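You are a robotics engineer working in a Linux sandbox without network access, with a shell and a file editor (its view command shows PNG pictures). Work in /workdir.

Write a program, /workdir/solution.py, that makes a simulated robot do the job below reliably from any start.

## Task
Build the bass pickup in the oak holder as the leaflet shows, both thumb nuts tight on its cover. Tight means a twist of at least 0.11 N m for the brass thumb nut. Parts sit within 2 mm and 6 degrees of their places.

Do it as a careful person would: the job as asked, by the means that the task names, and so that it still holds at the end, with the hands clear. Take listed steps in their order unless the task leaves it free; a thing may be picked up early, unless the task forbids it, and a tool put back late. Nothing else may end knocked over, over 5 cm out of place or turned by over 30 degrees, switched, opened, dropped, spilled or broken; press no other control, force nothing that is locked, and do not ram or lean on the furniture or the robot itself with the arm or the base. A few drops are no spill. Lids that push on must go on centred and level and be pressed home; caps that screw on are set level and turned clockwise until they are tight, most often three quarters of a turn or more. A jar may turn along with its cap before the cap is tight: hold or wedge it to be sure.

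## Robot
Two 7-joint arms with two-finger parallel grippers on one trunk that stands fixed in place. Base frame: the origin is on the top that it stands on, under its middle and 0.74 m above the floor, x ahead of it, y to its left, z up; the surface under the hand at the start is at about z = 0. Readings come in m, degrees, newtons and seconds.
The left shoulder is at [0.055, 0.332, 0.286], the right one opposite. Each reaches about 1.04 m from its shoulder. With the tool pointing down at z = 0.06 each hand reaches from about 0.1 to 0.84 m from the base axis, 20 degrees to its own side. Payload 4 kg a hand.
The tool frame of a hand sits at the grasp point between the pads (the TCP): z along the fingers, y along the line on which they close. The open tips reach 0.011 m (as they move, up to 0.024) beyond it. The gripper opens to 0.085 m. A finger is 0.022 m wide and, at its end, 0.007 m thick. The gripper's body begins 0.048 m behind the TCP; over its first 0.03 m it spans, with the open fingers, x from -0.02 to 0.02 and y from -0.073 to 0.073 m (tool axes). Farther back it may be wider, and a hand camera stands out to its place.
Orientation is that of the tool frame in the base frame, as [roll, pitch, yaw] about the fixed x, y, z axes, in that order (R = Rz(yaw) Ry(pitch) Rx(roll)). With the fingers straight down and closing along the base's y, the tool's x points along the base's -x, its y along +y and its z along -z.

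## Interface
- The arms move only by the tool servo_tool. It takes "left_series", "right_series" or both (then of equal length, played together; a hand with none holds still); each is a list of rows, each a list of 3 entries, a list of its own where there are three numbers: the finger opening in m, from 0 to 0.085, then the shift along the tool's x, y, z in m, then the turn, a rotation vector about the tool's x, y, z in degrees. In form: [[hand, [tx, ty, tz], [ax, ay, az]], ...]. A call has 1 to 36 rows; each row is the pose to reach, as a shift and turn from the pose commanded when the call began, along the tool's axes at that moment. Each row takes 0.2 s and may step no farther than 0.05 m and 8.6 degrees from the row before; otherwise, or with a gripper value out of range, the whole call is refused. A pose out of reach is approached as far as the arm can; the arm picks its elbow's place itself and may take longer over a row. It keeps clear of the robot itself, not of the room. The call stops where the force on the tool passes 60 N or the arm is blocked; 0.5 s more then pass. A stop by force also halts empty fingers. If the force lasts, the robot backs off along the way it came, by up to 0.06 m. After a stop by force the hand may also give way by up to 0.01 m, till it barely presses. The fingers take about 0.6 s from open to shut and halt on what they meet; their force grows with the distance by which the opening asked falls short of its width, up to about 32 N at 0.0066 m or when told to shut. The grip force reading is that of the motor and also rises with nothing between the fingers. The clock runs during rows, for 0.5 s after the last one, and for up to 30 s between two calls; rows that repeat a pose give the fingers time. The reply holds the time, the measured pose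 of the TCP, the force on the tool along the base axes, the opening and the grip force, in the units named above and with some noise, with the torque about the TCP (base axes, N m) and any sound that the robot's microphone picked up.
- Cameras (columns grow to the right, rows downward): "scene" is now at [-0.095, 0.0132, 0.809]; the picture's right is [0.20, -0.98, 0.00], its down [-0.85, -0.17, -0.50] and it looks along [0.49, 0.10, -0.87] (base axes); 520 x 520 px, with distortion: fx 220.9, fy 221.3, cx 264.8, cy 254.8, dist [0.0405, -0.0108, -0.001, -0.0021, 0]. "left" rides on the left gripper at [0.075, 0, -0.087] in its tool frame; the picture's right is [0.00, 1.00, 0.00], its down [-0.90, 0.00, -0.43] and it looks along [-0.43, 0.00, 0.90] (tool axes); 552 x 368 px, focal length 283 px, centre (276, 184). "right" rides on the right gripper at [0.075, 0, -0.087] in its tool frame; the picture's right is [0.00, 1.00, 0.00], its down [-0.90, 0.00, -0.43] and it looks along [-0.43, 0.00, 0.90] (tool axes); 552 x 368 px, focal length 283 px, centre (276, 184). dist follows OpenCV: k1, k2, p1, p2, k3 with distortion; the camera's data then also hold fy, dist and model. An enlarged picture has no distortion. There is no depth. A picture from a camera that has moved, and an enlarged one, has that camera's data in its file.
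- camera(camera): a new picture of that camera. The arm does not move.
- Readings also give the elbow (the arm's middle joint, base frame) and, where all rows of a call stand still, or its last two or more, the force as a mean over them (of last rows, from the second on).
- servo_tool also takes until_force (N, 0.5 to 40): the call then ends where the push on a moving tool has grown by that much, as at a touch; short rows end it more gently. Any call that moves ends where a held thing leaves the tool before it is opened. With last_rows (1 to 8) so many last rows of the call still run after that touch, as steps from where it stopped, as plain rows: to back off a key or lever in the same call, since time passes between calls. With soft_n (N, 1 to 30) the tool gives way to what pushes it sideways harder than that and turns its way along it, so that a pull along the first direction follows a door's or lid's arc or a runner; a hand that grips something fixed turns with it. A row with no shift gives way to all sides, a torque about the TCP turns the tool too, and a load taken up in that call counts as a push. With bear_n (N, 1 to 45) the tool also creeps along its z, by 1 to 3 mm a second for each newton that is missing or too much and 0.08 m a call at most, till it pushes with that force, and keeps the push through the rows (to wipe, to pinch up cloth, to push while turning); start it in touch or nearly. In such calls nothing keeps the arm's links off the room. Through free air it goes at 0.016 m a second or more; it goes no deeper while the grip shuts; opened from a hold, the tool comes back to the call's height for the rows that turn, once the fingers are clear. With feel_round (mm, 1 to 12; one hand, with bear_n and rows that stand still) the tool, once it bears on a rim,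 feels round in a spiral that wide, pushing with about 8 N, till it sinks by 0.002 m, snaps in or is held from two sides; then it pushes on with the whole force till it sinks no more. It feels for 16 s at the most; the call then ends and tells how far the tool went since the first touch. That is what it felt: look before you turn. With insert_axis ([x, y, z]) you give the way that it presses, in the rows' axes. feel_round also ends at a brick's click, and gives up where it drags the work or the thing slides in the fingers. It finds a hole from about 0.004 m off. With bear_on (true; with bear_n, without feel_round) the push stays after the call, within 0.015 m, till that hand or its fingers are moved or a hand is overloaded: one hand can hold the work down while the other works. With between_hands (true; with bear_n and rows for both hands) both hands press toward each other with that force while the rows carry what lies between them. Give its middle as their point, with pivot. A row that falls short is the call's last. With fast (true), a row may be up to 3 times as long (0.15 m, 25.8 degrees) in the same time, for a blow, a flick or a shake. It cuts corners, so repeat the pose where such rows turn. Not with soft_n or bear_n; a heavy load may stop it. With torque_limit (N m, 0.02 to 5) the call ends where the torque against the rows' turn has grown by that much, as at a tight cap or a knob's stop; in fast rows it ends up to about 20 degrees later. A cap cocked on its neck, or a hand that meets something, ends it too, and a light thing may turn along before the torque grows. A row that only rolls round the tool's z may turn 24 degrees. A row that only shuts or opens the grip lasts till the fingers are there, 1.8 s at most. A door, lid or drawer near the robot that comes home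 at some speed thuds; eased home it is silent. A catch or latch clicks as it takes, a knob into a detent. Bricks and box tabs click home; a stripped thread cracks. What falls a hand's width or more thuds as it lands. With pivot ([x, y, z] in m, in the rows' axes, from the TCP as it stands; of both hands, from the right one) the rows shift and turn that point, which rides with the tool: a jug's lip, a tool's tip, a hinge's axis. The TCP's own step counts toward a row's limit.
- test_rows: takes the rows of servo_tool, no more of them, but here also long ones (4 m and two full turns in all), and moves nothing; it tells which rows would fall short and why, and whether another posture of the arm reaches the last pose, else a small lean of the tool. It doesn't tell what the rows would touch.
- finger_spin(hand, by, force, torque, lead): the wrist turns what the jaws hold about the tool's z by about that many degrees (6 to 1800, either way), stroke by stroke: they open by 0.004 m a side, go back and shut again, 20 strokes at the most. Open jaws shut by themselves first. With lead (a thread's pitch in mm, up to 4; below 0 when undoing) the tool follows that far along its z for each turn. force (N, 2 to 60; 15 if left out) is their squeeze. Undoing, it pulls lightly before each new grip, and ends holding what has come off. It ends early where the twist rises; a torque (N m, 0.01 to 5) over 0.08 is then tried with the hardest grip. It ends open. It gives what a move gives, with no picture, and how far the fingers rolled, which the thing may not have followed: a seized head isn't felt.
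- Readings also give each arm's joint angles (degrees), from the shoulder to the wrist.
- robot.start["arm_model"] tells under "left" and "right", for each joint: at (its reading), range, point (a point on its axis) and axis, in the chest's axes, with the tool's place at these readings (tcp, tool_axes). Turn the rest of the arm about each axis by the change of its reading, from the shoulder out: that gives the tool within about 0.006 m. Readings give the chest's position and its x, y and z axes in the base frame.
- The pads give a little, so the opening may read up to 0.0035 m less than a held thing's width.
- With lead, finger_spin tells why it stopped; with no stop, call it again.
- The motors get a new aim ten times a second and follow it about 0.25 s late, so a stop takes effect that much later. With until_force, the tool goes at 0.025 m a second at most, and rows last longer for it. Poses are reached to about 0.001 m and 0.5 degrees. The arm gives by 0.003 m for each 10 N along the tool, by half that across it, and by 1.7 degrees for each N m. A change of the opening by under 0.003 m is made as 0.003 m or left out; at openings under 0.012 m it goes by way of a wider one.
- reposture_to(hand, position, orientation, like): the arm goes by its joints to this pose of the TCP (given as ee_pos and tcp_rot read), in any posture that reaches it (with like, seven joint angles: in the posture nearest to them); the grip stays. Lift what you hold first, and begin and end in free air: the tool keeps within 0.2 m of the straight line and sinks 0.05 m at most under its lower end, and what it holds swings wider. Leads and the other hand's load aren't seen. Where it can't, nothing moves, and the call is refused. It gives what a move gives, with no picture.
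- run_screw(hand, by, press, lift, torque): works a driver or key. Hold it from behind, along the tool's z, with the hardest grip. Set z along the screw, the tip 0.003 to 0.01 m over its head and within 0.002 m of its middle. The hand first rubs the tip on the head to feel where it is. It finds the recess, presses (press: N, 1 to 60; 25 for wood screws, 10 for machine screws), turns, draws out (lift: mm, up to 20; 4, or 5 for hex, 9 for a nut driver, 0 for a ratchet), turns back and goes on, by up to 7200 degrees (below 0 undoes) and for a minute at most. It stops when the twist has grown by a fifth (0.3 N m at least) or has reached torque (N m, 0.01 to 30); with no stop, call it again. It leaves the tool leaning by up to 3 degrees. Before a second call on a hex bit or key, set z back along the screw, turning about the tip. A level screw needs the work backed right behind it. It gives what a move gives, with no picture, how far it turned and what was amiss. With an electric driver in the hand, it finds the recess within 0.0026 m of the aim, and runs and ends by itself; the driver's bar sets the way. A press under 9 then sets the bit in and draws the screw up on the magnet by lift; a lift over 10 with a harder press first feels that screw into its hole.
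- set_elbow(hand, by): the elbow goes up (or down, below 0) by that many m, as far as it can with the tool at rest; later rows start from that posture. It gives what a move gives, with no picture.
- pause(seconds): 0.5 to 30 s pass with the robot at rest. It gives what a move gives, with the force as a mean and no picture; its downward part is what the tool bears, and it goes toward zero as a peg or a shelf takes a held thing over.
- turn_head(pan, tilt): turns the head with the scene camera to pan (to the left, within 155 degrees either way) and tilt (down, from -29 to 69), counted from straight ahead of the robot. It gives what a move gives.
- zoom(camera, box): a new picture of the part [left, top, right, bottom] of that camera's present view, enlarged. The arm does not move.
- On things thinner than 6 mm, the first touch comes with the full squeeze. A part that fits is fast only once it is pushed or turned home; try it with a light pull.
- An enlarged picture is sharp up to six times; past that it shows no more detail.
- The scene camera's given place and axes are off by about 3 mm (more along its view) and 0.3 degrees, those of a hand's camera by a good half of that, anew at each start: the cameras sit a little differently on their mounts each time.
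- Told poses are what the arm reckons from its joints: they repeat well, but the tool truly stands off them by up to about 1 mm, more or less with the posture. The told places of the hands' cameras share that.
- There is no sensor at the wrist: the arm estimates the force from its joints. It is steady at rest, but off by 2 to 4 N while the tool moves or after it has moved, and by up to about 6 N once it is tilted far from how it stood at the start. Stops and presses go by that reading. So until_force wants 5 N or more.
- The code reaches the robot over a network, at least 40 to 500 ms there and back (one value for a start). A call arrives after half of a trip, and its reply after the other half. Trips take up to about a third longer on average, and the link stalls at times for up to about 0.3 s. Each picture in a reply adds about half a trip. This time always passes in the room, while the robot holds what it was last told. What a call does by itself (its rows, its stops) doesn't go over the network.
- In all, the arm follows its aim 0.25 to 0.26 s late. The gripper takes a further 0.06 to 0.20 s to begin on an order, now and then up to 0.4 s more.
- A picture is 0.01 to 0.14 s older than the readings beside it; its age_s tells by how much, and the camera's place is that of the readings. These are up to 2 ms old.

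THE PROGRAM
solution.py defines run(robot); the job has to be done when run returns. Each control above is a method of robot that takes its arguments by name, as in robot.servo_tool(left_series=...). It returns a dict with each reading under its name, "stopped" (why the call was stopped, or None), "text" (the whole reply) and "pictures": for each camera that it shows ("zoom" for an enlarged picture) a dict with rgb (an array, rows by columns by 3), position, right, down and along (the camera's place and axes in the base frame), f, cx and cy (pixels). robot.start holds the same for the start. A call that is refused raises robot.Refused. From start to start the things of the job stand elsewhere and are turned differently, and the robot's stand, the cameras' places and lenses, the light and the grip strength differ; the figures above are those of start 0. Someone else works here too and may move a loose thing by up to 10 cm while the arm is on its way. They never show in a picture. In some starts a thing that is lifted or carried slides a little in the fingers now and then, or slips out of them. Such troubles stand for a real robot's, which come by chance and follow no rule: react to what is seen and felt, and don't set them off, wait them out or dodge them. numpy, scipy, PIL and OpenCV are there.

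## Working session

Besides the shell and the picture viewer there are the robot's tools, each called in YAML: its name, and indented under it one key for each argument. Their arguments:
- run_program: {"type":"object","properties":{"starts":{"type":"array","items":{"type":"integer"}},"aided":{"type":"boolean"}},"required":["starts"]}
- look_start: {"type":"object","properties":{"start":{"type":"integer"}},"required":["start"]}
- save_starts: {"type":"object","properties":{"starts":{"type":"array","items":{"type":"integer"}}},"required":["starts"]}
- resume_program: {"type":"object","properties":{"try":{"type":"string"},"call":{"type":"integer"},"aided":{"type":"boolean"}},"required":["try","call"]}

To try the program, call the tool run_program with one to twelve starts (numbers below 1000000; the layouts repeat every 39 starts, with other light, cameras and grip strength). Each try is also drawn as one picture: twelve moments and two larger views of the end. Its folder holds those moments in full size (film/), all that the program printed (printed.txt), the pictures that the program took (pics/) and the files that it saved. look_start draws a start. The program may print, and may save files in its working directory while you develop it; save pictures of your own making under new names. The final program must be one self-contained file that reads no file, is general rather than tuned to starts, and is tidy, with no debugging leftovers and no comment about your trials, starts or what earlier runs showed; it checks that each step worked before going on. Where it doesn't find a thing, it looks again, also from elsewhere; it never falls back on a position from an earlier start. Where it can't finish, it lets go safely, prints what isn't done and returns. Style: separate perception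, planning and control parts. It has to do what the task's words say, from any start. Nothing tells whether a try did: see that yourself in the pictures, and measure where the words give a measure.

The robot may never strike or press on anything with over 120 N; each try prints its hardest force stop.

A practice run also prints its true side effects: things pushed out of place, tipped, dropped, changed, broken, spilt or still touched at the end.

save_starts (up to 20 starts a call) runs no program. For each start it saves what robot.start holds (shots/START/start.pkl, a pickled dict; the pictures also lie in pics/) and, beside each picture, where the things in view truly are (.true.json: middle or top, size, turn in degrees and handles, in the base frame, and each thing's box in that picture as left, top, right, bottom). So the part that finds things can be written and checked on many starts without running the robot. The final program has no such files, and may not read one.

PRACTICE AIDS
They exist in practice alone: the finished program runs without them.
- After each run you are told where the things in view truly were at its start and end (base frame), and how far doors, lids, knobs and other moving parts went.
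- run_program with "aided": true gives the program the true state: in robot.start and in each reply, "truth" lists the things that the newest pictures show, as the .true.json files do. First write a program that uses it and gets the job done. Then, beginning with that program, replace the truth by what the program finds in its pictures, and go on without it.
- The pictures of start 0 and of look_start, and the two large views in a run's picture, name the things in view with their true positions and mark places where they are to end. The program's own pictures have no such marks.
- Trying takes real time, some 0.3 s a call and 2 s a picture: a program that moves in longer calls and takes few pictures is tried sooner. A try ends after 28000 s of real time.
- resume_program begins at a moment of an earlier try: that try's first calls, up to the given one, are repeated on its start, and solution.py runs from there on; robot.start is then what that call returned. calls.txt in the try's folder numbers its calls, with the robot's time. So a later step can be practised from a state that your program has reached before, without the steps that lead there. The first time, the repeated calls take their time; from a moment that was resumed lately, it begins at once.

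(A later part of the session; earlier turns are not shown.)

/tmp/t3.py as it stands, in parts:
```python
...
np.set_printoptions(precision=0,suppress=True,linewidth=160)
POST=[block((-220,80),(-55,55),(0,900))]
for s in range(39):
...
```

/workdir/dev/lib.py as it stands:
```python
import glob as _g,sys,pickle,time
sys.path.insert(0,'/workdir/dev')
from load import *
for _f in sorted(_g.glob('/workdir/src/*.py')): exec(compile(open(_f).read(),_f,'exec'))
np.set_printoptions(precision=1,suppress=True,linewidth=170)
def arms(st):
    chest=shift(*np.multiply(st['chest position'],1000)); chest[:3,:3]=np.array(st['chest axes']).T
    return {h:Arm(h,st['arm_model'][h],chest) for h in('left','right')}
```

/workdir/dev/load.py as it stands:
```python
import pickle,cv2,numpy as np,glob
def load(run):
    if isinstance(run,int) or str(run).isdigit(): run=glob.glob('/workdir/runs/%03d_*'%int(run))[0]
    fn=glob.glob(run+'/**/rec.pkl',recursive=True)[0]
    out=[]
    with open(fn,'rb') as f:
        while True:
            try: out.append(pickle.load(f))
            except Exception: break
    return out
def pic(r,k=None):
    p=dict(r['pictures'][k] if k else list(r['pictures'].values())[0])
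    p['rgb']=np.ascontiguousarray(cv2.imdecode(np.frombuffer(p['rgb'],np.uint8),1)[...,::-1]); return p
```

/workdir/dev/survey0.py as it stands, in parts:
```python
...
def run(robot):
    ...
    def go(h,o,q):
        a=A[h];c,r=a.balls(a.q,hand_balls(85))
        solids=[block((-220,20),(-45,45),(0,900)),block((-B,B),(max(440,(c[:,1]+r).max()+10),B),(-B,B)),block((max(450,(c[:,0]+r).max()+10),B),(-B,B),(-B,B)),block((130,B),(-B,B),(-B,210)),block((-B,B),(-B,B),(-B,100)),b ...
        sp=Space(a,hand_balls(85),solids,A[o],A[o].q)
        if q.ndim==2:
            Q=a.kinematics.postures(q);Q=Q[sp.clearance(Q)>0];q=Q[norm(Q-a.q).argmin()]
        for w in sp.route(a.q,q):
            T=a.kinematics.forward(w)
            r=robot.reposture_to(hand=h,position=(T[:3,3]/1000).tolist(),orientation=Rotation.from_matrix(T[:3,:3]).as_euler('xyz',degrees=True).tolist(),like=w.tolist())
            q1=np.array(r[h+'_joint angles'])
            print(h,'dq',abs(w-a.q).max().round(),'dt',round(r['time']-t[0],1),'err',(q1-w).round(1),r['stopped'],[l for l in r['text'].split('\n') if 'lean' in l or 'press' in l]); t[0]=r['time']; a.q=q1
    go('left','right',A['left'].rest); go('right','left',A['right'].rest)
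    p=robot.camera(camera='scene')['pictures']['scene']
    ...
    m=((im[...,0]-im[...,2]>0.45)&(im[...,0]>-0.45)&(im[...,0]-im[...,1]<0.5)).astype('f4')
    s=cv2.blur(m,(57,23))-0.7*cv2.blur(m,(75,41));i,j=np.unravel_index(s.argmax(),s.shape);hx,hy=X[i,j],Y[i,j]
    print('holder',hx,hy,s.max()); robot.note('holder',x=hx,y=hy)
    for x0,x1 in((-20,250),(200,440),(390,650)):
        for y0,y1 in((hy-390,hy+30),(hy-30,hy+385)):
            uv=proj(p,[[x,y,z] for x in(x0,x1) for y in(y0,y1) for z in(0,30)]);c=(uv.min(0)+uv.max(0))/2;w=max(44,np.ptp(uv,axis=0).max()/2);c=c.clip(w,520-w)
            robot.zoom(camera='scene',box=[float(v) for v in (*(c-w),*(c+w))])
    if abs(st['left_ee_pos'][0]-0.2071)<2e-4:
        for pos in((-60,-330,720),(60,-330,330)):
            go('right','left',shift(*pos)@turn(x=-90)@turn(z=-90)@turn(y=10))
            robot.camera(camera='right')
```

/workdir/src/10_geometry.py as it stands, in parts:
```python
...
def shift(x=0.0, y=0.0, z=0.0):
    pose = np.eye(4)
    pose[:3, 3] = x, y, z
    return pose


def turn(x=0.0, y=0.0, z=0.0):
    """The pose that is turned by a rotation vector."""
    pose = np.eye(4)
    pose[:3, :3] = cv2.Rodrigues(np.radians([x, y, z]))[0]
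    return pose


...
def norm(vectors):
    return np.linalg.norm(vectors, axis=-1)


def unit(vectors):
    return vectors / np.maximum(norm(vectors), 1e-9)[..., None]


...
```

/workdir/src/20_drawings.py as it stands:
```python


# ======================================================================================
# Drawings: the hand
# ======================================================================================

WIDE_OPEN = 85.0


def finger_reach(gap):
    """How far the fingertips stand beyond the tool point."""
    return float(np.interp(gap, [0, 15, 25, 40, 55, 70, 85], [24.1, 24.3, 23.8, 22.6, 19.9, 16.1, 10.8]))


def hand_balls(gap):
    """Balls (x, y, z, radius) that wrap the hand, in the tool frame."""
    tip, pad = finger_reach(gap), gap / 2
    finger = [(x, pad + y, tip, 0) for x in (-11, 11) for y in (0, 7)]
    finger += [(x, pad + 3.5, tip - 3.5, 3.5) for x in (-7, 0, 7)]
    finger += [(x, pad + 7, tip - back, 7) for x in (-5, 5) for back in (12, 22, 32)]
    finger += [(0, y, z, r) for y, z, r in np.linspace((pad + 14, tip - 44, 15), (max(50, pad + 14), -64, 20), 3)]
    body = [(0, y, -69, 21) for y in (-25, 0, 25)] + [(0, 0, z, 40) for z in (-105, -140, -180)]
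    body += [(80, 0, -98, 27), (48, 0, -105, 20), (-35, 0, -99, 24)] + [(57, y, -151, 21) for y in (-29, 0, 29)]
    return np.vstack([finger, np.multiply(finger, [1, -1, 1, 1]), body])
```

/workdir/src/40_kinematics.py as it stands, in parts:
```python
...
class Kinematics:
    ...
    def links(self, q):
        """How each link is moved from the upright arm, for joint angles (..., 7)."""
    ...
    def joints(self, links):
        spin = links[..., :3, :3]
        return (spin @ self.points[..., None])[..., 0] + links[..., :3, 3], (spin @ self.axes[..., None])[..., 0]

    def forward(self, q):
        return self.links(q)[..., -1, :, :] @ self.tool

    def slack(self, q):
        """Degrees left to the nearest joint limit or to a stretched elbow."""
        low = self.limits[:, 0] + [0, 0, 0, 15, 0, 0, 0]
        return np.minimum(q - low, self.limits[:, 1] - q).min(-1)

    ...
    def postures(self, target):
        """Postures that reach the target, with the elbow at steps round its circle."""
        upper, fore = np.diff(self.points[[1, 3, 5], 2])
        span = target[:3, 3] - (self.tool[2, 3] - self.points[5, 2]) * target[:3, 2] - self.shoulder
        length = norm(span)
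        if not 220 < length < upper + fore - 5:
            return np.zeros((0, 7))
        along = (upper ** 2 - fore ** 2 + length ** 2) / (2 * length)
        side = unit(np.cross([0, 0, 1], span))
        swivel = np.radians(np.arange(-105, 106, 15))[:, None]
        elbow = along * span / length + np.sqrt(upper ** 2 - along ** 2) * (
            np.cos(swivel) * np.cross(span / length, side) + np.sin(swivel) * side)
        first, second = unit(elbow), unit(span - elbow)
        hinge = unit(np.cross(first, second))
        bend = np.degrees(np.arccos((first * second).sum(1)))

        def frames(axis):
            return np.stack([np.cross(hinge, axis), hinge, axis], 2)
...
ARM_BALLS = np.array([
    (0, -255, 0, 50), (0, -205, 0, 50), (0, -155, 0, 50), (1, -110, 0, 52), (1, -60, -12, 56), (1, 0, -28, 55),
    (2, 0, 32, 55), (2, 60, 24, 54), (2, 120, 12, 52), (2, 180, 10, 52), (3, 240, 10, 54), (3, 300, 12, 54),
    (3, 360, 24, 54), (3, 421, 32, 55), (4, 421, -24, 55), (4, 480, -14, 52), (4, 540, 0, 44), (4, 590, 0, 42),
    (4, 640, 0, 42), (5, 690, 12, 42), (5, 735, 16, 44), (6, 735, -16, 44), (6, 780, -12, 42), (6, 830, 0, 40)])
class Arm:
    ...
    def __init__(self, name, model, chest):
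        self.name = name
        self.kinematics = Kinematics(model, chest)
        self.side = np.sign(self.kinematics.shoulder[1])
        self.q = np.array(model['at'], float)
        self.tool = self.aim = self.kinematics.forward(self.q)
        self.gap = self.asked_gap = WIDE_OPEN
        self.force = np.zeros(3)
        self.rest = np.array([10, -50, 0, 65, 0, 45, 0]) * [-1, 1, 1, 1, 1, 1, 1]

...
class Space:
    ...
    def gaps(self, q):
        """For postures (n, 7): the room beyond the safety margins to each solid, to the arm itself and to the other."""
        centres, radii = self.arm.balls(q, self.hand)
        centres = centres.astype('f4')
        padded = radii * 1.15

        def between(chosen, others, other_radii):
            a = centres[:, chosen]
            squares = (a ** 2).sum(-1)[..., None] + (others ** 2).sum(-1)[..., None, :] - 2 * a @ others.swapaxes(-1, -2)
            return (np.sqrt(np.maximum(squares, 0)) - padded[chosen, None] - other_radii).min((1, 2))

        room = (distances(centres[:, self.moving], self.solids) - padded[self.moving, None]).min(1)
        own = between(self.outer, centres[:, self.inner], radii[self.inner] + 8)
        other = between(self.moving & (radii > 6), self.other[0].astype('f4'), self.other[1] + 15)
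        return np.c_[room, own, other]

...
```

run_program:
  starts: [1,2]
  aided: true

```text
start 1: the program ran to its end; ended at 402 s after 150 calls; force stops 0; side effects: none; picture: runs/010_start1/film.png
truly, at the start (base frame, m): pickup base plate middle [0.118, -0.078, 0.019], turned 90.0 degrees; bar magnet middle [0.474, -0.067, 0.003], turned -96.0 degrees; wound coil middle [0.444, 0.084, 0.007], turned 32.0 degrees; bar magnet middle [0.532, -0.18, 0.003], turned -107.0 degrees; wound coil middle [0.415, 0.235, 0.007], turned -102.0 degrees; steel pole middle [0.462, 0.247, 0.01], turned 123.0 degrees; steel pole middle [0.263, 0.081, 0.01], turned 129.0 degrees; steel pole middle [0.503, 0.331, 0.01], turned 3.0 degrees; steel pole middle [0.258, 0.135, 0.01], turned 126.0 degrees; steel pole middle [0.346, 0.302, 0.01], turned 114.0 degrees; steel pole middle [0.291, -0.031, 0.01], turned -112.0 degrees; steel pole middle [0.179, 0.046, 0.01], turned -135.0 degrees; steel pole middle [0.353, 0.238, 0.01], turned 151.0 degrees; pickup cover middle [0.298, -0.138, 0.012], turned -112.0 degrees; brass thumb nut middle [0.19, 0.387, 0.006], turned 122.0 degrees; brass thumb nut middle [0.336, -0.246, 0.006], turned 12.0 degrees
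truly, at the end (base frame, m): pickup base plate middle [0.118, -0.078, 0.019], turned 90.0 degrees; bar magnet middle [0.474, -0.067, 0.003], turned -96.0 degrees; wound coil middle [0.444, 0.084, 0.007], turned 32.0 degrees; bar magnet middle [0.532, -0.18, 0.003], turned -107.0 degrees; wound coil middle [0.415, 0.235, 0.007], turned -102.0 degrees; steel pole middle [0.462, 0.247, 0.01], turned 123.0 degrees; steel pole middle [0.263, 0.081, 0.01], turned 129.0 degrees; steel pole middle [0.503, 0.331, 0.01], turned 3.0 degrees; steel pole middle [0.258, 0.135, 0.01], turned 126.0 degrees; steel pole middle [0.346, 0.302, 0.01], turned 114.0 degrees; steel pole middle [0.291, -0.031, 0.01], turned -112.0 degrees; steel pole middle [0.179, 0.046, 0.01], turned -135.0 degrees; steel pole middle [0.353, 0.238, 0.01], turned 151.0 degrees; pickup cover middle [0.298, -0.138, 0.012], turned -112.0 degrees; brass thumb nut middle [0.19, 0.387, 0.006], turned 122.0 degrees; pole block middle [0.259, 0.292, 0.006], turned -90.0 degrees
real time 114 cpu 1

start 2: the program ran to its end; ended at 407 s after 150 calls; force stops 0; side effects: none; picture: runs/010_start2/film.png
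truly, at the start (base frame, m): pickup base plate middle [0.436, -0.105, 0.019], turned 111.0 degrees; bar magnet middle [0.448, 0.124, 0.003], turned 164.0 degrees; wound coil middle [0.426, 0.051, 0.007], turned 156.0 degrees; bar magnet middle [0.48, -0.255, 0.003], turned 18.0 degrees; wound coil middle [0.48, 0.373, 0.007], turned -138.0 degrees; steel pole middle [0.423, 0.253, 0.01], turned -176.0 degrees; steel pole middle [0.336, 0.315, 0.01], turned 94.0 degrees; steel pole middle [0.19, 0.232, 0.01], turned -170.0 degrees; steel pole middle [0.381, 0.188, 0.01], turned 85.0 degrees; steel pole middle [0.246, 0.101, 0.01], turned -161.0 degrees; steel pole middle [0.451, 0.142, 0.005], turned 162.0 degrees; steel pole middle [0.249, 0.07, 0.01], turned -102.0 degrees; steel pole middle [0.368, 0.327, 0.01], turned 39.0 degrees; steel pole middle [0.337, 0.219, 0.01], turned -156.0 degrees; pickup cover middle [0.245, -0.157, 0.012], turned -102.0 degrees; brass thumb nut middle [0.21, 0.128, 0.006], turned 141.0 degrees
truly, at the end (base frame, m): pickup base plate middle [0.436, -0.105, 0.019], turned 111.0 degrees; bar magnet middle [0.448, 0.124, 0.003], turned 164.0 degrees; wound coil middle [0.426, 0.051, 0.007], turned 156.0 degrees; bar magnet middle [0.48, -0.255, 0.003], turned 18.0 degrees; wound coil middle [0.48, 0.373, 0.007], turned -138.0 degrees; steel pole middle [0.423, 0.253, 0.01], turned -176.0 degrees; steel pole middle [0.336, 0.315, 0.01], turned 94.0 degrees; steel pole middle [0.19, 0.232, 0.01], turned -170.0 degrees; steel pole middle [0.381, 0.188, 0.01], turned 85.0 degrees; steel pole middle [0.246, 0.101, 0.01], turned -161.0 degrees; steel pole middle [0.451, 0.142, 0.005], turned 162.0 degrees; steel pole middle [0.249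, 0.07, 0.01], turned -102.0 degrees; steel pole middle [0.368, 0.327, 0.01], turned 39.0 degrees; steel pole middle [0.337, 0.219, 0.01], turned -156.0 degrees; pickup cover middle [0.245, -0.157, 0.012], turned -102.0 degrees; brass thumb nut middle [0.21, 0.128, 0.006], turned 141.0 degrees
real time 117 cpu 1
```

```bash
cd /workdir; cat > /tmp/t4.py <<'E'
exec(open('/workdir/dev/lib.py').read())
rows=[]
for s in (1,2):
    L=load(f'/workdir/runs/010_start{s}');st=L[0][3];A=arms(st);prev=st
    for n,name,kw,r,t in L[1:]:
        if name=='note:ref': print('REF',kw['a'].round(),kw['w'].round(),kw['why'][:200])
        if name!='reposture_to':continue
        h=kw['hand'];k=A[h].kinematics;a=np.array(prev[h+'_joint angles']);b=np.array(kw['like']);q=np.array(r[h+'_joint angles'])
        P=k.forward(np.linspace(a,b,41))[:,:3,3];J=k.joints(k.links(b))[0]
        bul=norm(P-np.linspace(P[0],P[-1],41)).max()
        e=abs(q-b).max();rows.append(e)
        if e>6: print(s,'e %.0f'%e,a.round(),b.round(),(q-b).round(),'bul %.0f len %.0f'%(bul,norm(P[-1]-P[0])),P[-1].round(),J[3].round(),'STOP' if r['stopped'] else '')
        prev=r
print(np.histogram(rows,[0,1,2,3,6,10,20,400]))
E
python3 /tmp/t4.py | head -70
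```

```text
1 e 8 [-21.   8.  14.  72.  44.  97. 154.] [-12.   4.  53.  72.  44.  81. 126.] [-7. -0. -8. -0.  1.  1. -1.] bul 14 len 214 [  68. -805.  606.] [  90. -344.  705.] 
1 e 62 [-38. -28.   8. 116.  44.  84.  90.] [-26. -56.   9.  97.  51.  92.  66.] [-62.  16.  19.   0. -59. -26.  60.] bul 26 len 183 [ -82. -572.  588.] [-257. -185.  522.] 
1 e 7 [-116.  -12.   52.  107.  -65.   16.  147.] [-115.  -18.   63.  102.  -61.    9.  160.] [ 2. -1.  1. -0.  7. -1. -6.] bul 8 len 205 [-508. -302.  644.] [ 106. -212.  687.] 
REF [-50.  11.  48. 135.  41.  77. -43.] [-71.  59.  83. 130.  36.  88. -15.] it found no way there; nothing moved
1 e 106 [-73.   7. 135.  71.   8.  96.  31.] [-84.  49. 146.  92.  -7.  60.  27.] [106. -40.  23.  -1.  77.  39. -62.] bul 8 len 130 [-257. -239.  648.] [  78. -652.  557.] 
1 e 7 [ -2.   4. 132. 115.  51.  61.   2.] [-20.  -1.  87. 135.  58.  59. -10.] [ 7. -0.  7. -0. -0. -0.  0.] bul 14 len 156 [-218. -499.  270.] [  56. -340.  707.] 
1 e 7 [ -52.   -3.   31.  113.  -39.   67. -160.] [ -90.    2.   13.  137. -105.   69. -135.] [ 7.  0.  7.  0.  0.  1. -0.] bul 60 len 137 [ 257. -739.  430.] [  55. -349.  706.] 
1 e 20 [ -72.  -20.   14.  102.  -13.   14. -121.] [ -53.  -18.  -35.  124.   26.    2. -132.] [ -1.  -0.  -0.   0. -20.  -0.  20.] bul 93 len 600 [ 517. -450.  481.] [ -28. -225.  684.] 
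1 e 39 [-16. -25. -40. 136. -67. -27. -65.] [-29. -50. -26. 116. -82. -33. -15.] [ 38.  14.  -2.   0.   8. -39.   9.] bul 49 len 401 [ 271. -359.  826.] [-227. -176.  553.] 
REF [-17. -35. -18. 115. -90. -48.   1.] [ -2. -49. -49. 126. -80. -50. -42.] it found no way there; nothing moved
1 e 10 [ -11.  -33.  -51.  114. -103.  -53.   -4.] [   7.  -47.  -39.  109. -104.  -52.  -48.] [  8.   5.  -2.   0.   6. -10.  -3.] bul 12 len 182 [ 238. -207.  790.] [-247. -375.  570.] 
1 e 10 [ 16. -42. -41. 109. -98. -62. -51.] [  -1.  -50.  -36.  115. -101.  -61.  -27.] [  8.   5.  -2.  -0.   4. -10.  -2.] bul 6 len 116 [ 225. -318.  759.] [-266. -333.  552.] 
1 e 6 [ -2. -50. -39. 141. -79. -74.  36.] [-21. -55. -12. 124. -64. -82.  34.] [ 6.  1. -1.  0.  1. -6.  3.] bul 35 len 302 [ -43. -497.  815.] [-265. -208.  524.] 
REF [  -5.  -27.   -0.  120.  -58. -101.   34.] [ -2. -34.  27. 139. -14. -85.  23.] it found no way there; nothing moved
1 e 47 [ -9. -41.  19. 105. -83. -96.  79.] [-18. -57.  31.  87. -75. -73.  70.] [-37.  24.  24.   0. -47.  46.   9.] bul 25 len 279 [-393. -655.  738.] [-277. -226.  515.] 
1 e 126 [-123.   42.  141.   98.  125.  -74.  -57.] [-149.   66.  154.   83.   94.  -74.  -71.] [ 34. -59. -82.   1. -26. 126.  86.] bul 31 len 198 [-451.  -92.  671.] [-281. -512.  452.] 
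1 e 6 [-89.   4.  70.  88.  78.  69.   7.] [-89.  -3.  29. 113.  67.  62. -43.] [ 6. -0.  6.  0.  0.  0. -0.] bul 47 len 391 [-339. -552.  439.] [  54. -314.  706.] 
1 e 34 [-83.  -3.  34. 113.  67.  62. -43.] [-117.    0.  -28.   81.   51.   77.  -90.] [34. -1. 34.  1. -0.  0.  0.] bul 25 len 288 [-165. -740.  572.] [  54. -328.  707.] 
1 e 13 [-59.  26.  74.  88. -14.  11. -38.] [-46.  30.  49.  79. -19.   2. -80.] [  1.   0.   1.  -0. -13.   0.  12.] bul 39 len 462 [  157. -1099.   537.] [ 202. -487.  650.] 
REF [ 12. -18.  -9. 112.  -7.  68. 112.] [-15. -52.  45. 127. -83.  74. 132.] it found no way there; nothing moved
2 e 33 [-11. -13.  -7.  78.  76.  13. 161.] [-40. -34. -11.  66.  71.   7. 161.] [33.  5. -6. -0. 33. 24. -3.] bul 53 len 402 [ 190. -345. 1148.] [-123. -183.  635.] 
2 e 46 [ -9. -36. -35.  64.  89.  38. 126.] [  7. -61. -40.  78.  91.  53.  64.] [ 21.  32. -45.  -0.  46.  45.  19.] bul 23 len 299 [-166. -238. 1001.] [-308. -381.  483.] 
2 e 7 [ 28. -29. -85.  78. 138.  98.  84.] [  10.  -35. -100.   62.  148.   95.   96.] [ 1. -3.  7. -1. -6. -2. -3.] bul 8 len 135 [-300. -250. 1006.] [-178. -384.  629.] 
2 e 8 [ 10. -38. -93.  61. 142.  93.  93.] [   3.  -31. -114.   52.  149.  105.   91.] [ 2. -2.  8.  0. -6. -2. -3.] bul 7 len 72 [-233. -273. 1007.] [-159. -355.  645.] 
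2 e 7 [   6.  -27. -119.   49.  129.   99.   40.] [   3.  -33. -123.   45.  128.  107.   36.] [ 2. -2.  7. -0. -6. -2. -2.] bul 2 len 66 [-188. -207.  973.] [-171. -356.  637.] 
2 e 8 [   4.  -34. -116.   45.  122.  105.   35.] [  -0.  -38. -135.   58.  117.  100.  -22.] [ 3. -2.  8. -1. -6. -3. -1.] bul 12 len 222 [-297.  -48.  864.] [-204. -345.  614.] 
2 e 8 [   2.  -40. -128.   58.  111.   96.  -23.] [   7.  -39. -122.   35.  141.   99.  -50.] [ 2. -2.  8.  0. -7. -2. -2.] bul 27 len 308 [-294. -325.  999.] [-204. -377.  610.] 
REF [   6.  -27. -109.   43.  128.   92.  -65.] [   6.  -65.  -87.   44.  113.   74. -149.] it found no way there; nothing moved
2 e 8 [ -7. -48.   8.  98.  67.  89.  22.] [-24. -43.   4. 108.  69. 111.  14.] [-8.  0. -0.  0. -2. -7.  3.] bul 12 len 166 [-119. -555.  576.] [-204. -217.  593.] 
2 e 220 [-32. -43.   4. 108.  67. 104.  17.] [-18. -58. -34. 101.  39. 107. 115.] [-117.   17.   83.    2.  -81.   11. -220.] bul 37 len 236 [  43. -384.  576.] [-284. -228.  506.] 
2 e 8 [-106.  -20.  -20.   91.  -88.   88. -136.] [-140.  -17.   -2.   62. -106.  104. -112.] [ 8. -0.  3.  0.  5. -3.  1.] bul 37 len 256 [ 270. -540.  911.] [ 152. -245.  688.] 
2 e 12 [-28. -30.  87.  86. -57.  79. -60.] [-11. -37.  52.  83. -58.  79. -56.] [-11.   8.   5.   0. -12.  12.   5.] bul 42 len 328 [ 205. -518.  805.] [-186. -290.  625.] 
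2 e 9 [-36. -62.  68.  86.  28.  68.  99.] [-36. -60.  56.  87.  33.  52. 101.] [-3.  4.  5.  0. -9. -2.  7.] bul 8 len 151 [-330. -669.  573.] [-238. -122.  498.] 
REF [-39. -57.  60.  87.  24.  49. 107.] [-12. -58.  96.  68.  70. -28.  28.] it found no way there; nothing moved
2 e 19 [-13. -54.  75.  86.  70.  60.  33.] [-12. -53.  67.  82. 118.  75.  33.] [ -6.  14.  19.  -0. -15. -19.  -7.] bul 27 len 266 [-565. -657.  591.] [-266. -269.  545.] 
2 e 70 [-32. -68. 103. 110. 139.  39. 114.] [-34. -55.  46.  87.  85.  34.  84.] [-38.  41.  35.   0.  11. -70. -56.] bul 75 len 610 [-393. -666.  767.] [-230. -146.  529.] 
2 e 15 [-89.   0.  67.  74. 122. -11. -28.] [-34.  15.  85.  71. 129.   1. -71.] [ -1.  -1.  -3.   0. -14.   2.  15.] bul 64 len 499 [ -89. -949.  874.] [ 147. -401.  692.] 
2 e 6 [   2.  -26.   57.   84.  148.   43. -143.] [ -15.  -30.   54.   74.  164.   56. -124.] [-5.  3.  2.  0. -2. -1. -6.] bul 25 len 326 [-265. -625. 1066.] [-142. -283.  652.] 
2 e 6 [ -20.  -27.   56.   74.  162.   55. -130.] [ -27.  -27.   62.   74.  167.   39. -133.] [ 3. -3. -2. -0. -1.  1.  6.] bul 5 len 45 [-284. -663. 1050.] [-108. -256.  665.] 
2 e 7 [ -10.  -17.   92.   80.  153.   46. -110.] [ -15.  -11.   88.   73.  168.   36. -137.] [ 2. -3. -4. -0. -1.  1.  7.] bul 7 len 153 [-207. -776. 1030.] [ -12. -323.  701.] 
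2 e 9 [  5.  -1. 139.  83. 115.  11. -69.] [ 12.  -0. 143.  93. 127.   2. -66.] [-8.  0. -9.  0. -1.  0.  1.] bul 5 len 139 [-345. -813.  685.] [  67. -346.  707.] 
2 e 6 [ 10.  -4. 140.  96. 131.  -9. -83.] [  6.   4. 164.  93. 122. -11. -40.] [-6.  0. -6. -0.  0. -1. -1.] bul 19 len 281 [-463. -626.  677.] [  90. -345.  706.] 
2 e 8 [ -1.   4. 158.  93. 122. -12. -40.] [   7.   11.  165.  104.  143.  -12. -133.] [-7.  1. -5.  0. -8. -1.  7.] bul 3 len 92 [-410. -603.  606.] [ 144. -337.  698.] 
(array([87, 65, 49, 56, 20,  7, 10]), array([  0,   1,   2,   3,   6,  10,  20, 400]))
```

```bash
cd /workdir; cat > /tmp/t4.py <<'E'
exec(open('/workdir/dev/lib.py').read())
rows=[]
for run in ['010_start1','010_start2']+[f'009_start{s}' for s in range(4)]:
    L=load('/workdir/runs/'+run);st=L[0][3];A=arms(st);prev=st
    for n,name,kw,r,t in L[1:]:
        if name=='note:ref': h='right';a=kw['a'];b=kw['w'];q=None
        elif name=='reposture_to': h=kw['hand'];a=np.array(prev[h+'_joint angles']);b=np.array(kw['like']);q=np.array(r[h+'_joint angles']);prev=r
        else: continue
        k=A[h].kinematics;J=k.joints(k.links(b))[0]
        u=unit(J[5]-J[1]);e=J[3]-J[1];e=e-u*(e@u);up=unit(np.array([0,0,1])-u*u[2]);sw=np.degrees(np.arccos(unit(e)@up))
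        d=np.full(3,np.nan) if q is None else k.joints(k.links(q))[0][3]-J[3]
        Ja=k.joints(k.links(a))[0]
        rows.append([sw,J[3,2],J[3,0],*d,norm(d),999 if q is None else abs(q-b).max(),J[5,2],(J[3]-Ja[3])@unit(d),k.slack(b)])
R=np.array(rows)
print('swivel, elbow z, x, d(3), |d|, e, wrist z, along');
for lo,hi in((0,20),(20,40),(40,60),(60,90),(90,120),(120,181)):
    m=(R[:,0]>=lo)&(R[:,0]<hi);print(lo,hi,m.sum(),np.nanpercentile(R[m,6],[50,80,90,95,100]),'ref',np.isnan(R[m,6]).sum())
for lo,hi in((300,500),(500,550),(550,600),(600,650),(650,800)):
    m=(R[:,1]>=lo)&(R[:,1]<hi);print(lo,hi,m.sum(),np.nanpercentile(R[m,6],[50,80,90,95,100]),'ref',np.isnan(R[m,6]).sum())
print(R[~(R[:,6]<20)].round())
print(R[(R[:,1]<600)&(R[:,6]<20)].round())
E
python3 /tmp/t4.py | head -100
```

```text
swivel, elbow z, x, d(3), |d|, e, wrist z, along
0 20 124 [ 2.4  5.7 10.4 12.5 23.3] ref 0
20 40 76 [ 3.9  9.3 12.3 15.1 19.4] ref 1
40 60 44 [ 3.3 10.8 17.1 18.  23. ] ref 0
60 90 49 [  8.2  21.4  33.5  57.5 108.8] ref 5
90 120 17 [ 14.4 248.6 335.5 402.8 548.3] ref 0
120 181 17 [130.9 275.8 338.2 359.5 418.9] ref 0
300 500 9 [ 33.1 213.2 322.  370.5 418.9] ref 2
500 550 18 [ 14.4 219.8 322.5 376.8 548.3] ref 1
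550 600 31 [ 13.5 237.2 275.8 317.1 366.4] ref 2
600 650 43 [  4.3  16.4  19.3  23.4 130.9] ref 1
650 800 226 [ 3.1  7.3 11.4 14.3 27.5] ref 0
[[ 158.  522. -257.  298.  120.   90.  334.   62.  756. -168.   25.]
 [  61.  499.  167.   nan   nan   nan   nan  999.  363.   nan   15.]
 [ 102.  557.   78.   54.  333.  144.  366.  106.  746. -292.   29.]
 [  96.  553. -227.   39. -198.   70.  213.   39.  661. -162.   29.]
 [  76.  558. -261.   nan   nan   nan   nan  999.  558.   nan   19.]
 [  84.  570. -247.   35.  -38.   26.   58.   10.  669.  -20.   36.]
 [  89.  552. -266.   26.  -44.   26.   57.   10.  641. -106.   30.]
 [  85.  538. -276.    9.  -22.   13.   27.    5.  512.  -65.    4.]
 [ 126.  524. -265.   -8.  -36.    5.   38.    6.  631. -116.   21.]
 [  38.  637. -171.   nan   nan   nan   nan  999.  545.   nan    6.]
 [ 124.  515. -277.  200.   77.  124.  248.   47.  755.  -74.   44.]
 [  10.  704.   29.  -13.   15.   -3.   20.    5.  685.   66.   27.]
 [  79.  495. -241.   20.    5.   30.   36.    5.  518. -130.   29.]
 [  64.  512. -131.    7.   11.   19.   23.    4.  406.  -28.   17.]
 [  83.  588. -124.   18.   -0.   10.   20.    3.  720. -183.   33.]
 [ 137.  452. -281.  308.  134.  251.  419.  126.  721. -202.   21.]
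 [  81.  551. -257.   nan   nan   nan   nan  999.  576.   nan   18.]
 [ 129.  635. -123.  -21. -128.   18.  131.   33.  896. -125.   14.]
 [ 118.  483. -308.  187.  -58.  167.  257.   46.  719. -158.   61.]
 [  52.  629. -178.  -18.   -5.  -14.   23.    7.  722.   45.   22.]
 [  84.  460. -320.   nan   nan   nan   nan  999.  561.   nan   26.]
 [ 103.  593. -204.   19.   35.    1.   40.    8.  727.   92.    6.]
 [ 111.  506. -284.  530.  101.   99.  548.  220.  689. -119.   10.]
 [  72.  625. -186.   59.   28.   32.   73.   12.  772.  -82.   38.]
 [  99.  498. -238.   22.    5.   24.   33.    9.  664.   13.   58.]
 [  68.  517. -286.   nan   nan   nan   nan  999.  559.   nan   51.]
 [  84.  545. -266.   79.    6.   75.  109.   19.  674.   10.   42.]
 [ 103.  529. -230.  249.  -97.  166.  315.   70.  722.   82.   58.]
 [  73.  635. -173.   15.   16.    8.   23.    5.  803.   40.   31.]
 [  65.  652. -142.   24.    9.   11.   27.    6.  819.   -2.   11.]
 [  54.  665. -108.  -20.   -2.   -9.   22.    6.  807.  -13.    8.]
 [  19.  701.  -12.  -22.    4.   -5.   23.    7.  795.  -45.    7.]
 [ 177.  556. -258.  152. -216.   79.  276.   96.  860. -249.   48.]
 [ 177.  556. -258.  152. -217.   78.  276.   96.  860. -189.   48.]
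 [ 177.  556. -259.   26.   85.   31.   94.   44.  860.   40.   48.]
 [ 177.  556. -258.  304.  113.  117.  345.  124.  860. -226.   48.]
 [ 177.  556. -259.  151.  213.   80.  273.   96.  860. -149.   48.]
 [ 177.  556. -258.  150. -215.   78.  274.   96.  860. -247.   48.]]
[[  66.  586. -229.    6.    5.    7.   11.    1.  577. -269.   28.]
 [  79.  552. -264.    5.    7.    6.   10.    2.  602.  -27.   31.]
 [  72.  596. -225.    1.    2.    1.    2.    0.  653.   41.   22.]
 [  89.  562. -258.   -4.   19.   -5.   20.    3.  610. -100.   11.]
 [  67.  585. -182.  -10.    3.  -10.   15.    6.  642.  109.   45.]
 [  61.  549. -257.   -7.    4.  -10.   13.    4.  529.   26.   51.]
 [  67.  555.  -99.    7.    6.   10.   13.    3.  502. -187.   20.]
 [  29.  594. -203.    0.    5.   -2.    5.    1.  375.   53.   26.]
 [  70.  578. -242.    3.   -1.    3.    5.    2.  701. -144.    9.]
 [  61.  574. -245.   -6.   -1.   -6.    8.    3.  685.   52.   20.]
 [ 101.  569. -246.    2.    4.    3.    6.    1.  789. -161.   12.]
 [ 149.  565. -253.    1.    1.    1.    2.    0.  764.   55.   28.]
 [  67.  565. -232.    6.    0.    6.    8.    2.  545. -190.   30.]
 [  67.  529. -223.    3.    0.    3.    4.    1.  456.  -22.   19.]
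 [  67.  507. -251.    2.   -3.    6.    7.    1.  423.  -22.   21.]
 [  59.  578. -236.    1.    0.    1.    2.    0.  535.   -3.   40.]
 [  87.  534. -277.   -0.    0.   -1.    1.    0.  669.  114.   39.]
 [  89.  492. -241.   -4.   -0.   -6.    7.    1.  608.    8.   50.]
 [  78.  537. -271.   -0.   -0.   -0.    1.    0.  622.   48.   57.]
 [  46.  527. -283.    0.   -1.    0.    1.    0.  353. -113.   36.]
 [  67.  443. -276.    1.   -3.    5.    6.    1.  352. -144.   35.]
 [  99.  542. -274.    7.    8.    9.   14.    4.  744. -221.   17.]
 [  88.  525. -265.   -3.   -2.   -4.    6.    1.  665.  -28.    9.]
 [  84.  562.  291.    2.   -1.   -2.    3.    3.  755.  188.    7.]
 [  70.  506. -243.    1.   -1.    3.    3.    2.  490. -143.   13.]
 [ 109.  596. -161.   -1.    1.    0.    2.    0.  793.   81.   48.]
 [ 177.  556. -258.   -1.    4.   -0.    4.    2.  860.  142.   48.]
 [ 104.  494.  201.    4.    6.    6.    9.    2.  666.  -63.   39.]
 [ 177.  556. -259.   -1.    3.   -1.    3.    1.  860.  168.   48.]]
```

```bash
cd /workdir
python3 - <<'E'
s=open('src/40_kinematics.py').read()
s=s.replace("self.rest = np.array([10, -50, 0, 65, 0, 45, 0]) * [-1, 1, 1, 1, 1, 1, 1]","self.rest = np.array([0.0, -15, 0, 70, 0, 35, 0])")
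s=s.replace('''        """For postures (n, 7): the room beyond the safety margins to each solid, to the arm itself and to the other."""
''','''        """For postures (n, 7): the room beyond the safety margins to each solid, to the arm itself,
        to the other arm and to the edge of the elbow-up postures, which are those that the robot keeps to."""
''')
s=s.replace('''        return np.c_[room, own, other]''','''        shoulder, elbow, wrist = (centres[:, ARM_BALLS[:, 1] == z].mean(1) for z in (0, 421, 735))
        line = unit(wrist - shoulder)
        outward = unit(np.cross(line, np.cross(elbow - shoulder, line)))
        upward = outward[:, 2] / np.hypot(line[:, 0], line[:, 1])
        return np.c_[room, own, other, 400 * (upward - np.cos(np.radians(62))), elbow[:, 0] + 130]''')
s=s.replace("np.arange(-105, 106, 15)","np.arange(-60, 61, 10)")
open('src/40_kinematics.py','w').write(s)
s=open('dev/survey0.py').read()
s=s.replace("for pos in((-60,-330,720),(60,-330,330)):\n            go('right','left',shift(*pos)@turn(x=-90)@turn(z=-90)@turn(y=10))","for pos,yaw in(((260,-200,640),50),((300,-150,330),60)):\n            go('right','left',shift(*pos)@turn(z=yaw)@turn(x=-125)@turn(z=-90))")
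s=s.replace("            print(h,'dq'","            if abs(q1-w).max()>5 or r['stopped']: print(h,'dq'").replace("]); t[0]=r['time']; a.q=q1","])\n            t[0]=r['time']; a.q=q1")
open('dev/survey0.py','w').write(s)
E
python3 /tmp/t3.py | cut -c1-150 | head -60; cat src/10_geometry.py src/20_drawings.py src/40_kinematics.py dev/survey0.py dev/rec.py > solution.py
```

```text
Traceback (most recent call last):
  File "/tmp/t3.py", line 14, in <module>
    t=time.time();p=sp.route(a.q,a.rest)
                    ~~~~~~~~^^^^^^^^^^^^
  File "<string>", line 256, in route
  File "<string>", line 161, in gaps
  File "<string>", line 161, in <genexpr>
IndexError: boolean index did not match indexed array along axis 1; size of axis is 68 but size of corresponding boolean axis is 24
```

```bash
cd /workdir; sed -i 's/centres\[:, ARM_BALLS\[:, 1\] == z\]/centres[:, np.flatnonzero(ARM_BALLS[:, 1] == z)]/' src/40_kinematics.py
python3 /tmp/t3.py | cut -c1-150 | head -60; cat src/10_geometry.py src/20_drawings.py src/40_kinematics.py dev/survey0.py dev/rec.py > solution.py
```

```text
0 left [-34. -79.] 5 0.09 | [[-40. -18. -35. 106.   0.  79. -90.]
 [-13. -17. -10.  81.  -1.  49. -30.]
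 [ -7. -17.  -5.  76.  -0.  43. -17.]
 [ -4. -16.  -2.  74.  -0.  40. -10.]
 [  0. -15.   0.  70.   0.  35.   0.]] [[317. 339. 379.]
 [502. 339. 701.]
 [511. 339. 784.]
 [513. 338. 823.]
 [518. 329. 873.]] [[ 60. 330. 158.]
 [ 60. 335. 286.]
 [  6. 342. 489.]
 [-49. 335. 692.]
 [122. 329. 812.]
 [209. 329. 873.]
 [376. 329. 873.]]
0 right [ 11. -80.] 5 0.1 | [[ 25. -11.  -1. 106.  25.  57.  35.]
 [  7. -21.   6.  99.  16.  40.  33.]
 [  3. -19.   3.  84.   8.  36.  17.]
 [ -0. -15.   0.  70.   0.  35.   1.]
 [  0. -15.   0.  70.   0.  35.   0.]] [[ 447. -260.  425.]
 [ 491. -382.  604.]
 [ 512. -369.  756.]
 [ 515. -334.  874.]
 [ 518. -329.  873.]] [[  60. -330.  158.]
 [  60. -335.  286.]
 [   6. -342.  489.]
 [ -49. -335.  692.]
 [ 122. -329.  812.]
 [ 209. -329.  873.]
 [ 376. -329.  873.]]

1 left [ -8. -79.] 4 0.1 | 1 right [ 12. -79.] 5 0.12 | 
2 left [  7. -79.] 3 0.12 | 2 right [ 12. -79.] 6 0.1 | 
3 left [  6. -32.] 5 0.11 | 3 right [ 13. -79.] 5 0.11 | 
4 left [  6. -75.] 5 0.09 | 4 right [ 16. -80.] 5 0.11 | 
5 left [-31. -79.] 4 0.1 | 5 right [ 13. -79.] 5 0.11 | 
6 left [  6. -30.] 5 0.1 | 6 right [ 12. -79.] 5 0.13 | 
7 left [  6. -69.] 4 0.08 | 7 right [ 11. -79.] 4 0.13 | 
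8 left [  7. -79.] 4 0.11 | 8 right [ 14. -80.] 3 0.1 | 
9 left [  6. -36.] 7 0.1 | 9 right [  6. -49.] 4 0.1 | 
10 left [  1. -80.] 2 0.01 | 10 right [ 10. -80.] 5 0.1 | 
11 left [  7. -80.] 5 0.08 | 11 right [ 11. -80.] 4 0.13 | 
12 left [  7. -79.] 5 0.09 | 12 right [ 12. -80.] 4 0.1 | 
13 left [ -7. -79.] 4 0.11 | 13 right [ 12. -79.] 7 0.09 | 
14 left [ 6. 15.] 4 0.08 | 14 right [ 6. -5.] 5 0.09 | 
15 left [ -7. -79.] 4 0.1 | 15 right [ 12. -80.] 5 0.1 | 
16 left [-34. -62.] 6 0.3 | 16 right [ 11. -79.] 6 0.11 | 
17 left [  6. -63.] 4 0.11 | 17 right [ 6. -5.] 7 0.09 | 
18 left [  2. -79.] 3 0.12 | 18 right [ 13. -79.] 5 0.11 | 
19 left [  7. -79.] 5 0.09 | 19 right [ 6. -4.] 6 0.09 | 
20 left [  6. -41.] 4 0.12 | 20 right [ 13. -79.] 6 0.11 | 
21 left [  4. -29.] 3 0.12 | 21 right [ 13. -79.] 4 0.09 | 
22 left [ 17. -79.] 2 0.17 | 22 right [ 12. -79.] 6 0.1 | 
23 left [ 6. -3.] 3 0.11 | 23 right [ 11. -79.] 4 0.1 | 
24 left [-32. -79.] 2 0.11 | 24 right [ 15. -80.] 4 0.11 | 
25 left [ -7. -79.] 3 0.13 | 25 right [ 12. -79.] 5 0.11 | 
26 left [  6. -62.] 3 0.1 | 26 right [ 11. -79.] 5 0.09 | 
27 left [  7. -79.] 4 0.13 | 27 right [ 11. -79.] 4 0.13 | 
28 left [  2. -72.] 5 0.11 | 28 right [ 6. 40.] 3 0.09 | 
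29 left [  6. -16.] 5 0.09 | 29 right [ 6. -8.] 4 0.09 | 
```

```bash
cd /workdir; sed -i 's/np.array(\[0.0, -15, 0, 70, 0, 35, 0\])/np.array([0.0, -20, 0, 62, 0, 30, 0])/' src/40_kinematics.py
for f in /tmp/t3.py dev/survey0.py; do sed -i 's/block((max(450,(c\[:,0\]+r).max()+10),B),(-B,B),(-B,B))/block((640,B),(-B,B),(-B,B)),block((470,B),(-B,B),(-B,290))/' $f; done; sed -i 's/block((-220,80),(-55,55),(0,900))/block((-220,20),(-45,45),(0,900))/' /tmp/t3.py
python3 /tmp/t3.py | grep '|' | cut -c1-150 | paste - - ; cat src/10_geometry.py src/20_drawings.py src/40_kinematics.py dev/survey0.py dev/rec.py > solution.py
```

```text
0 left [-24.  15.] 2 0.1 | [[-33. -27. -29. 103.  12.  86. -98.]	0 right [26. 40.] 2 0.01 | [[ 23.   2.  -1.  71.   0.  53.  66.]
1 left [17. 15.] 2 0.15 | 1 right [25. 40.] 2 0.01 | 	2 left [ 7. 21.] 2 0.11 | 2 right [26. 40.] 2 0.0 | 
3 left [ 7. 40.] 3 0.18 | 3 right [25. 40.] 2 0.01 | 	4 left [ 7. 40.] 2 0.0 | 4 right [25. 40.] 2 0.0 | 
5 left [-21.  15.] 3 0.1 | 5 right [25. 40.] 2 0.0 | 	6 left [ 7. 40.] 3 0.13 | 6 right [25. 40.] 2 0.0 | 
7 left [ 7. 40.] 2 0.0 | 7 right [26. 40.] 2 0.0 | 	8 left [ 7. 40.] 3 0.1 | 8 right [25. 40.] 2 0.0 | 
9 left [14. 15.] 2 0.01 | 9 right [51. 40.] 2 0.01 | 	10 left [11. 15.] 1 0.01 | 10 right [26. 40.] 2 0.0 | 
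11 left [ 7. 40.] 2 0.0 | 11 right [25. 40.] 2 0.0 | 	12 left [ 7. 40.] 2 0.0 | 12 right [25. 40.] 2 0.0 | 
13 left [ 7. 21.] 3 0.11 | 13 right [26. 40.] 2 0.0 | 	14 left [-43.  15.] 3 0.1 | 14 right [-5. 40.] 3 0.14 | 
15 left [20. 15.] 2 0.17 | 15 right [25. 40.] 2 0.0 | 	16 left [-34.  31.] 4 0.12 | 16 right [26. 40.] 2 0.0 | 
17 left [ 7. 32.] 3 0.1 | 17 right [ 2. 40.] 3 0.18 | 	18 left [ 7. 25.] 3 0.11 | 18 right [25. 40.] 2 0.01 | 
19 left [ 7. 40.] 3 0.08 | 19 right [-3. 40.] 3 0.14 | 	20 left [ 7. 40.] 4 0.11 | 20 right [25. 40.] 2 0.01 | 
21 left [ 4. 15.] 2 0.17 | 21 right [28. 40.] 2 0.01 | 	22 left [34. 15.] 1 0.01 | 22 right [25. 40.] 2 0.0 | 
23 left [-0. 40.] 4 0.28 | 23 right [26. 40.] 2 0.0 | 	24 left [-22.  15.] 3 0.12 | 24 right [25. 40.] 2 0.01 | 
25 left [ 7. 23.] 3 0.12 | 25 right [25. 40.] 2 0.0 | 	26 left [ 7. 40.] 3 0.12 | 26 right [26. 40.] 2 0.0 | 
27 left [ 7. 40.] 3 0.14 | 27 right [25. 40.] 2 0.0 | 	28 left [ 2. 21.] 2 0.0 | 28 right [-52.  40.] 2 0.09 | 
29 left [ 7. 40.] 2 0.01 | 29 right [ 5. 40.] 3 0.11 | 	30 left [10. 15.] 2 0.01 | 30 right [30. 40.] 2 0.0 | 
31 left [21. 15.] 4 0.12 | 31 right [-10.  40.] 4 0.12 | 	32 left [ 7. 40.] 2 0.11 | 32 right [25. 40.] 2 0.01 | 
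33 left [ 7. 40.] 2 0.01 | 33 right [25. 40.] 2 0.01 | 	34 left [-20.  22.] 3 0.13 | 34 right [-9. 40.] 2 0.11 | 
35 left [ 7. 40.] 3 0.12 | 35 right [25. 40.] 2 0.0 | 	36 left [ 7. 25.] 2 0.14 | 36 right [26. 40.] 2 0.0 | 
37 left [ 7. 40.] 2 0.1 | 37 right [26. 40.] 2 0.01 | 	38 left [ 7. 40.] 2 0.11 | 38 right [25. 40.] 2 0.01 | 
```

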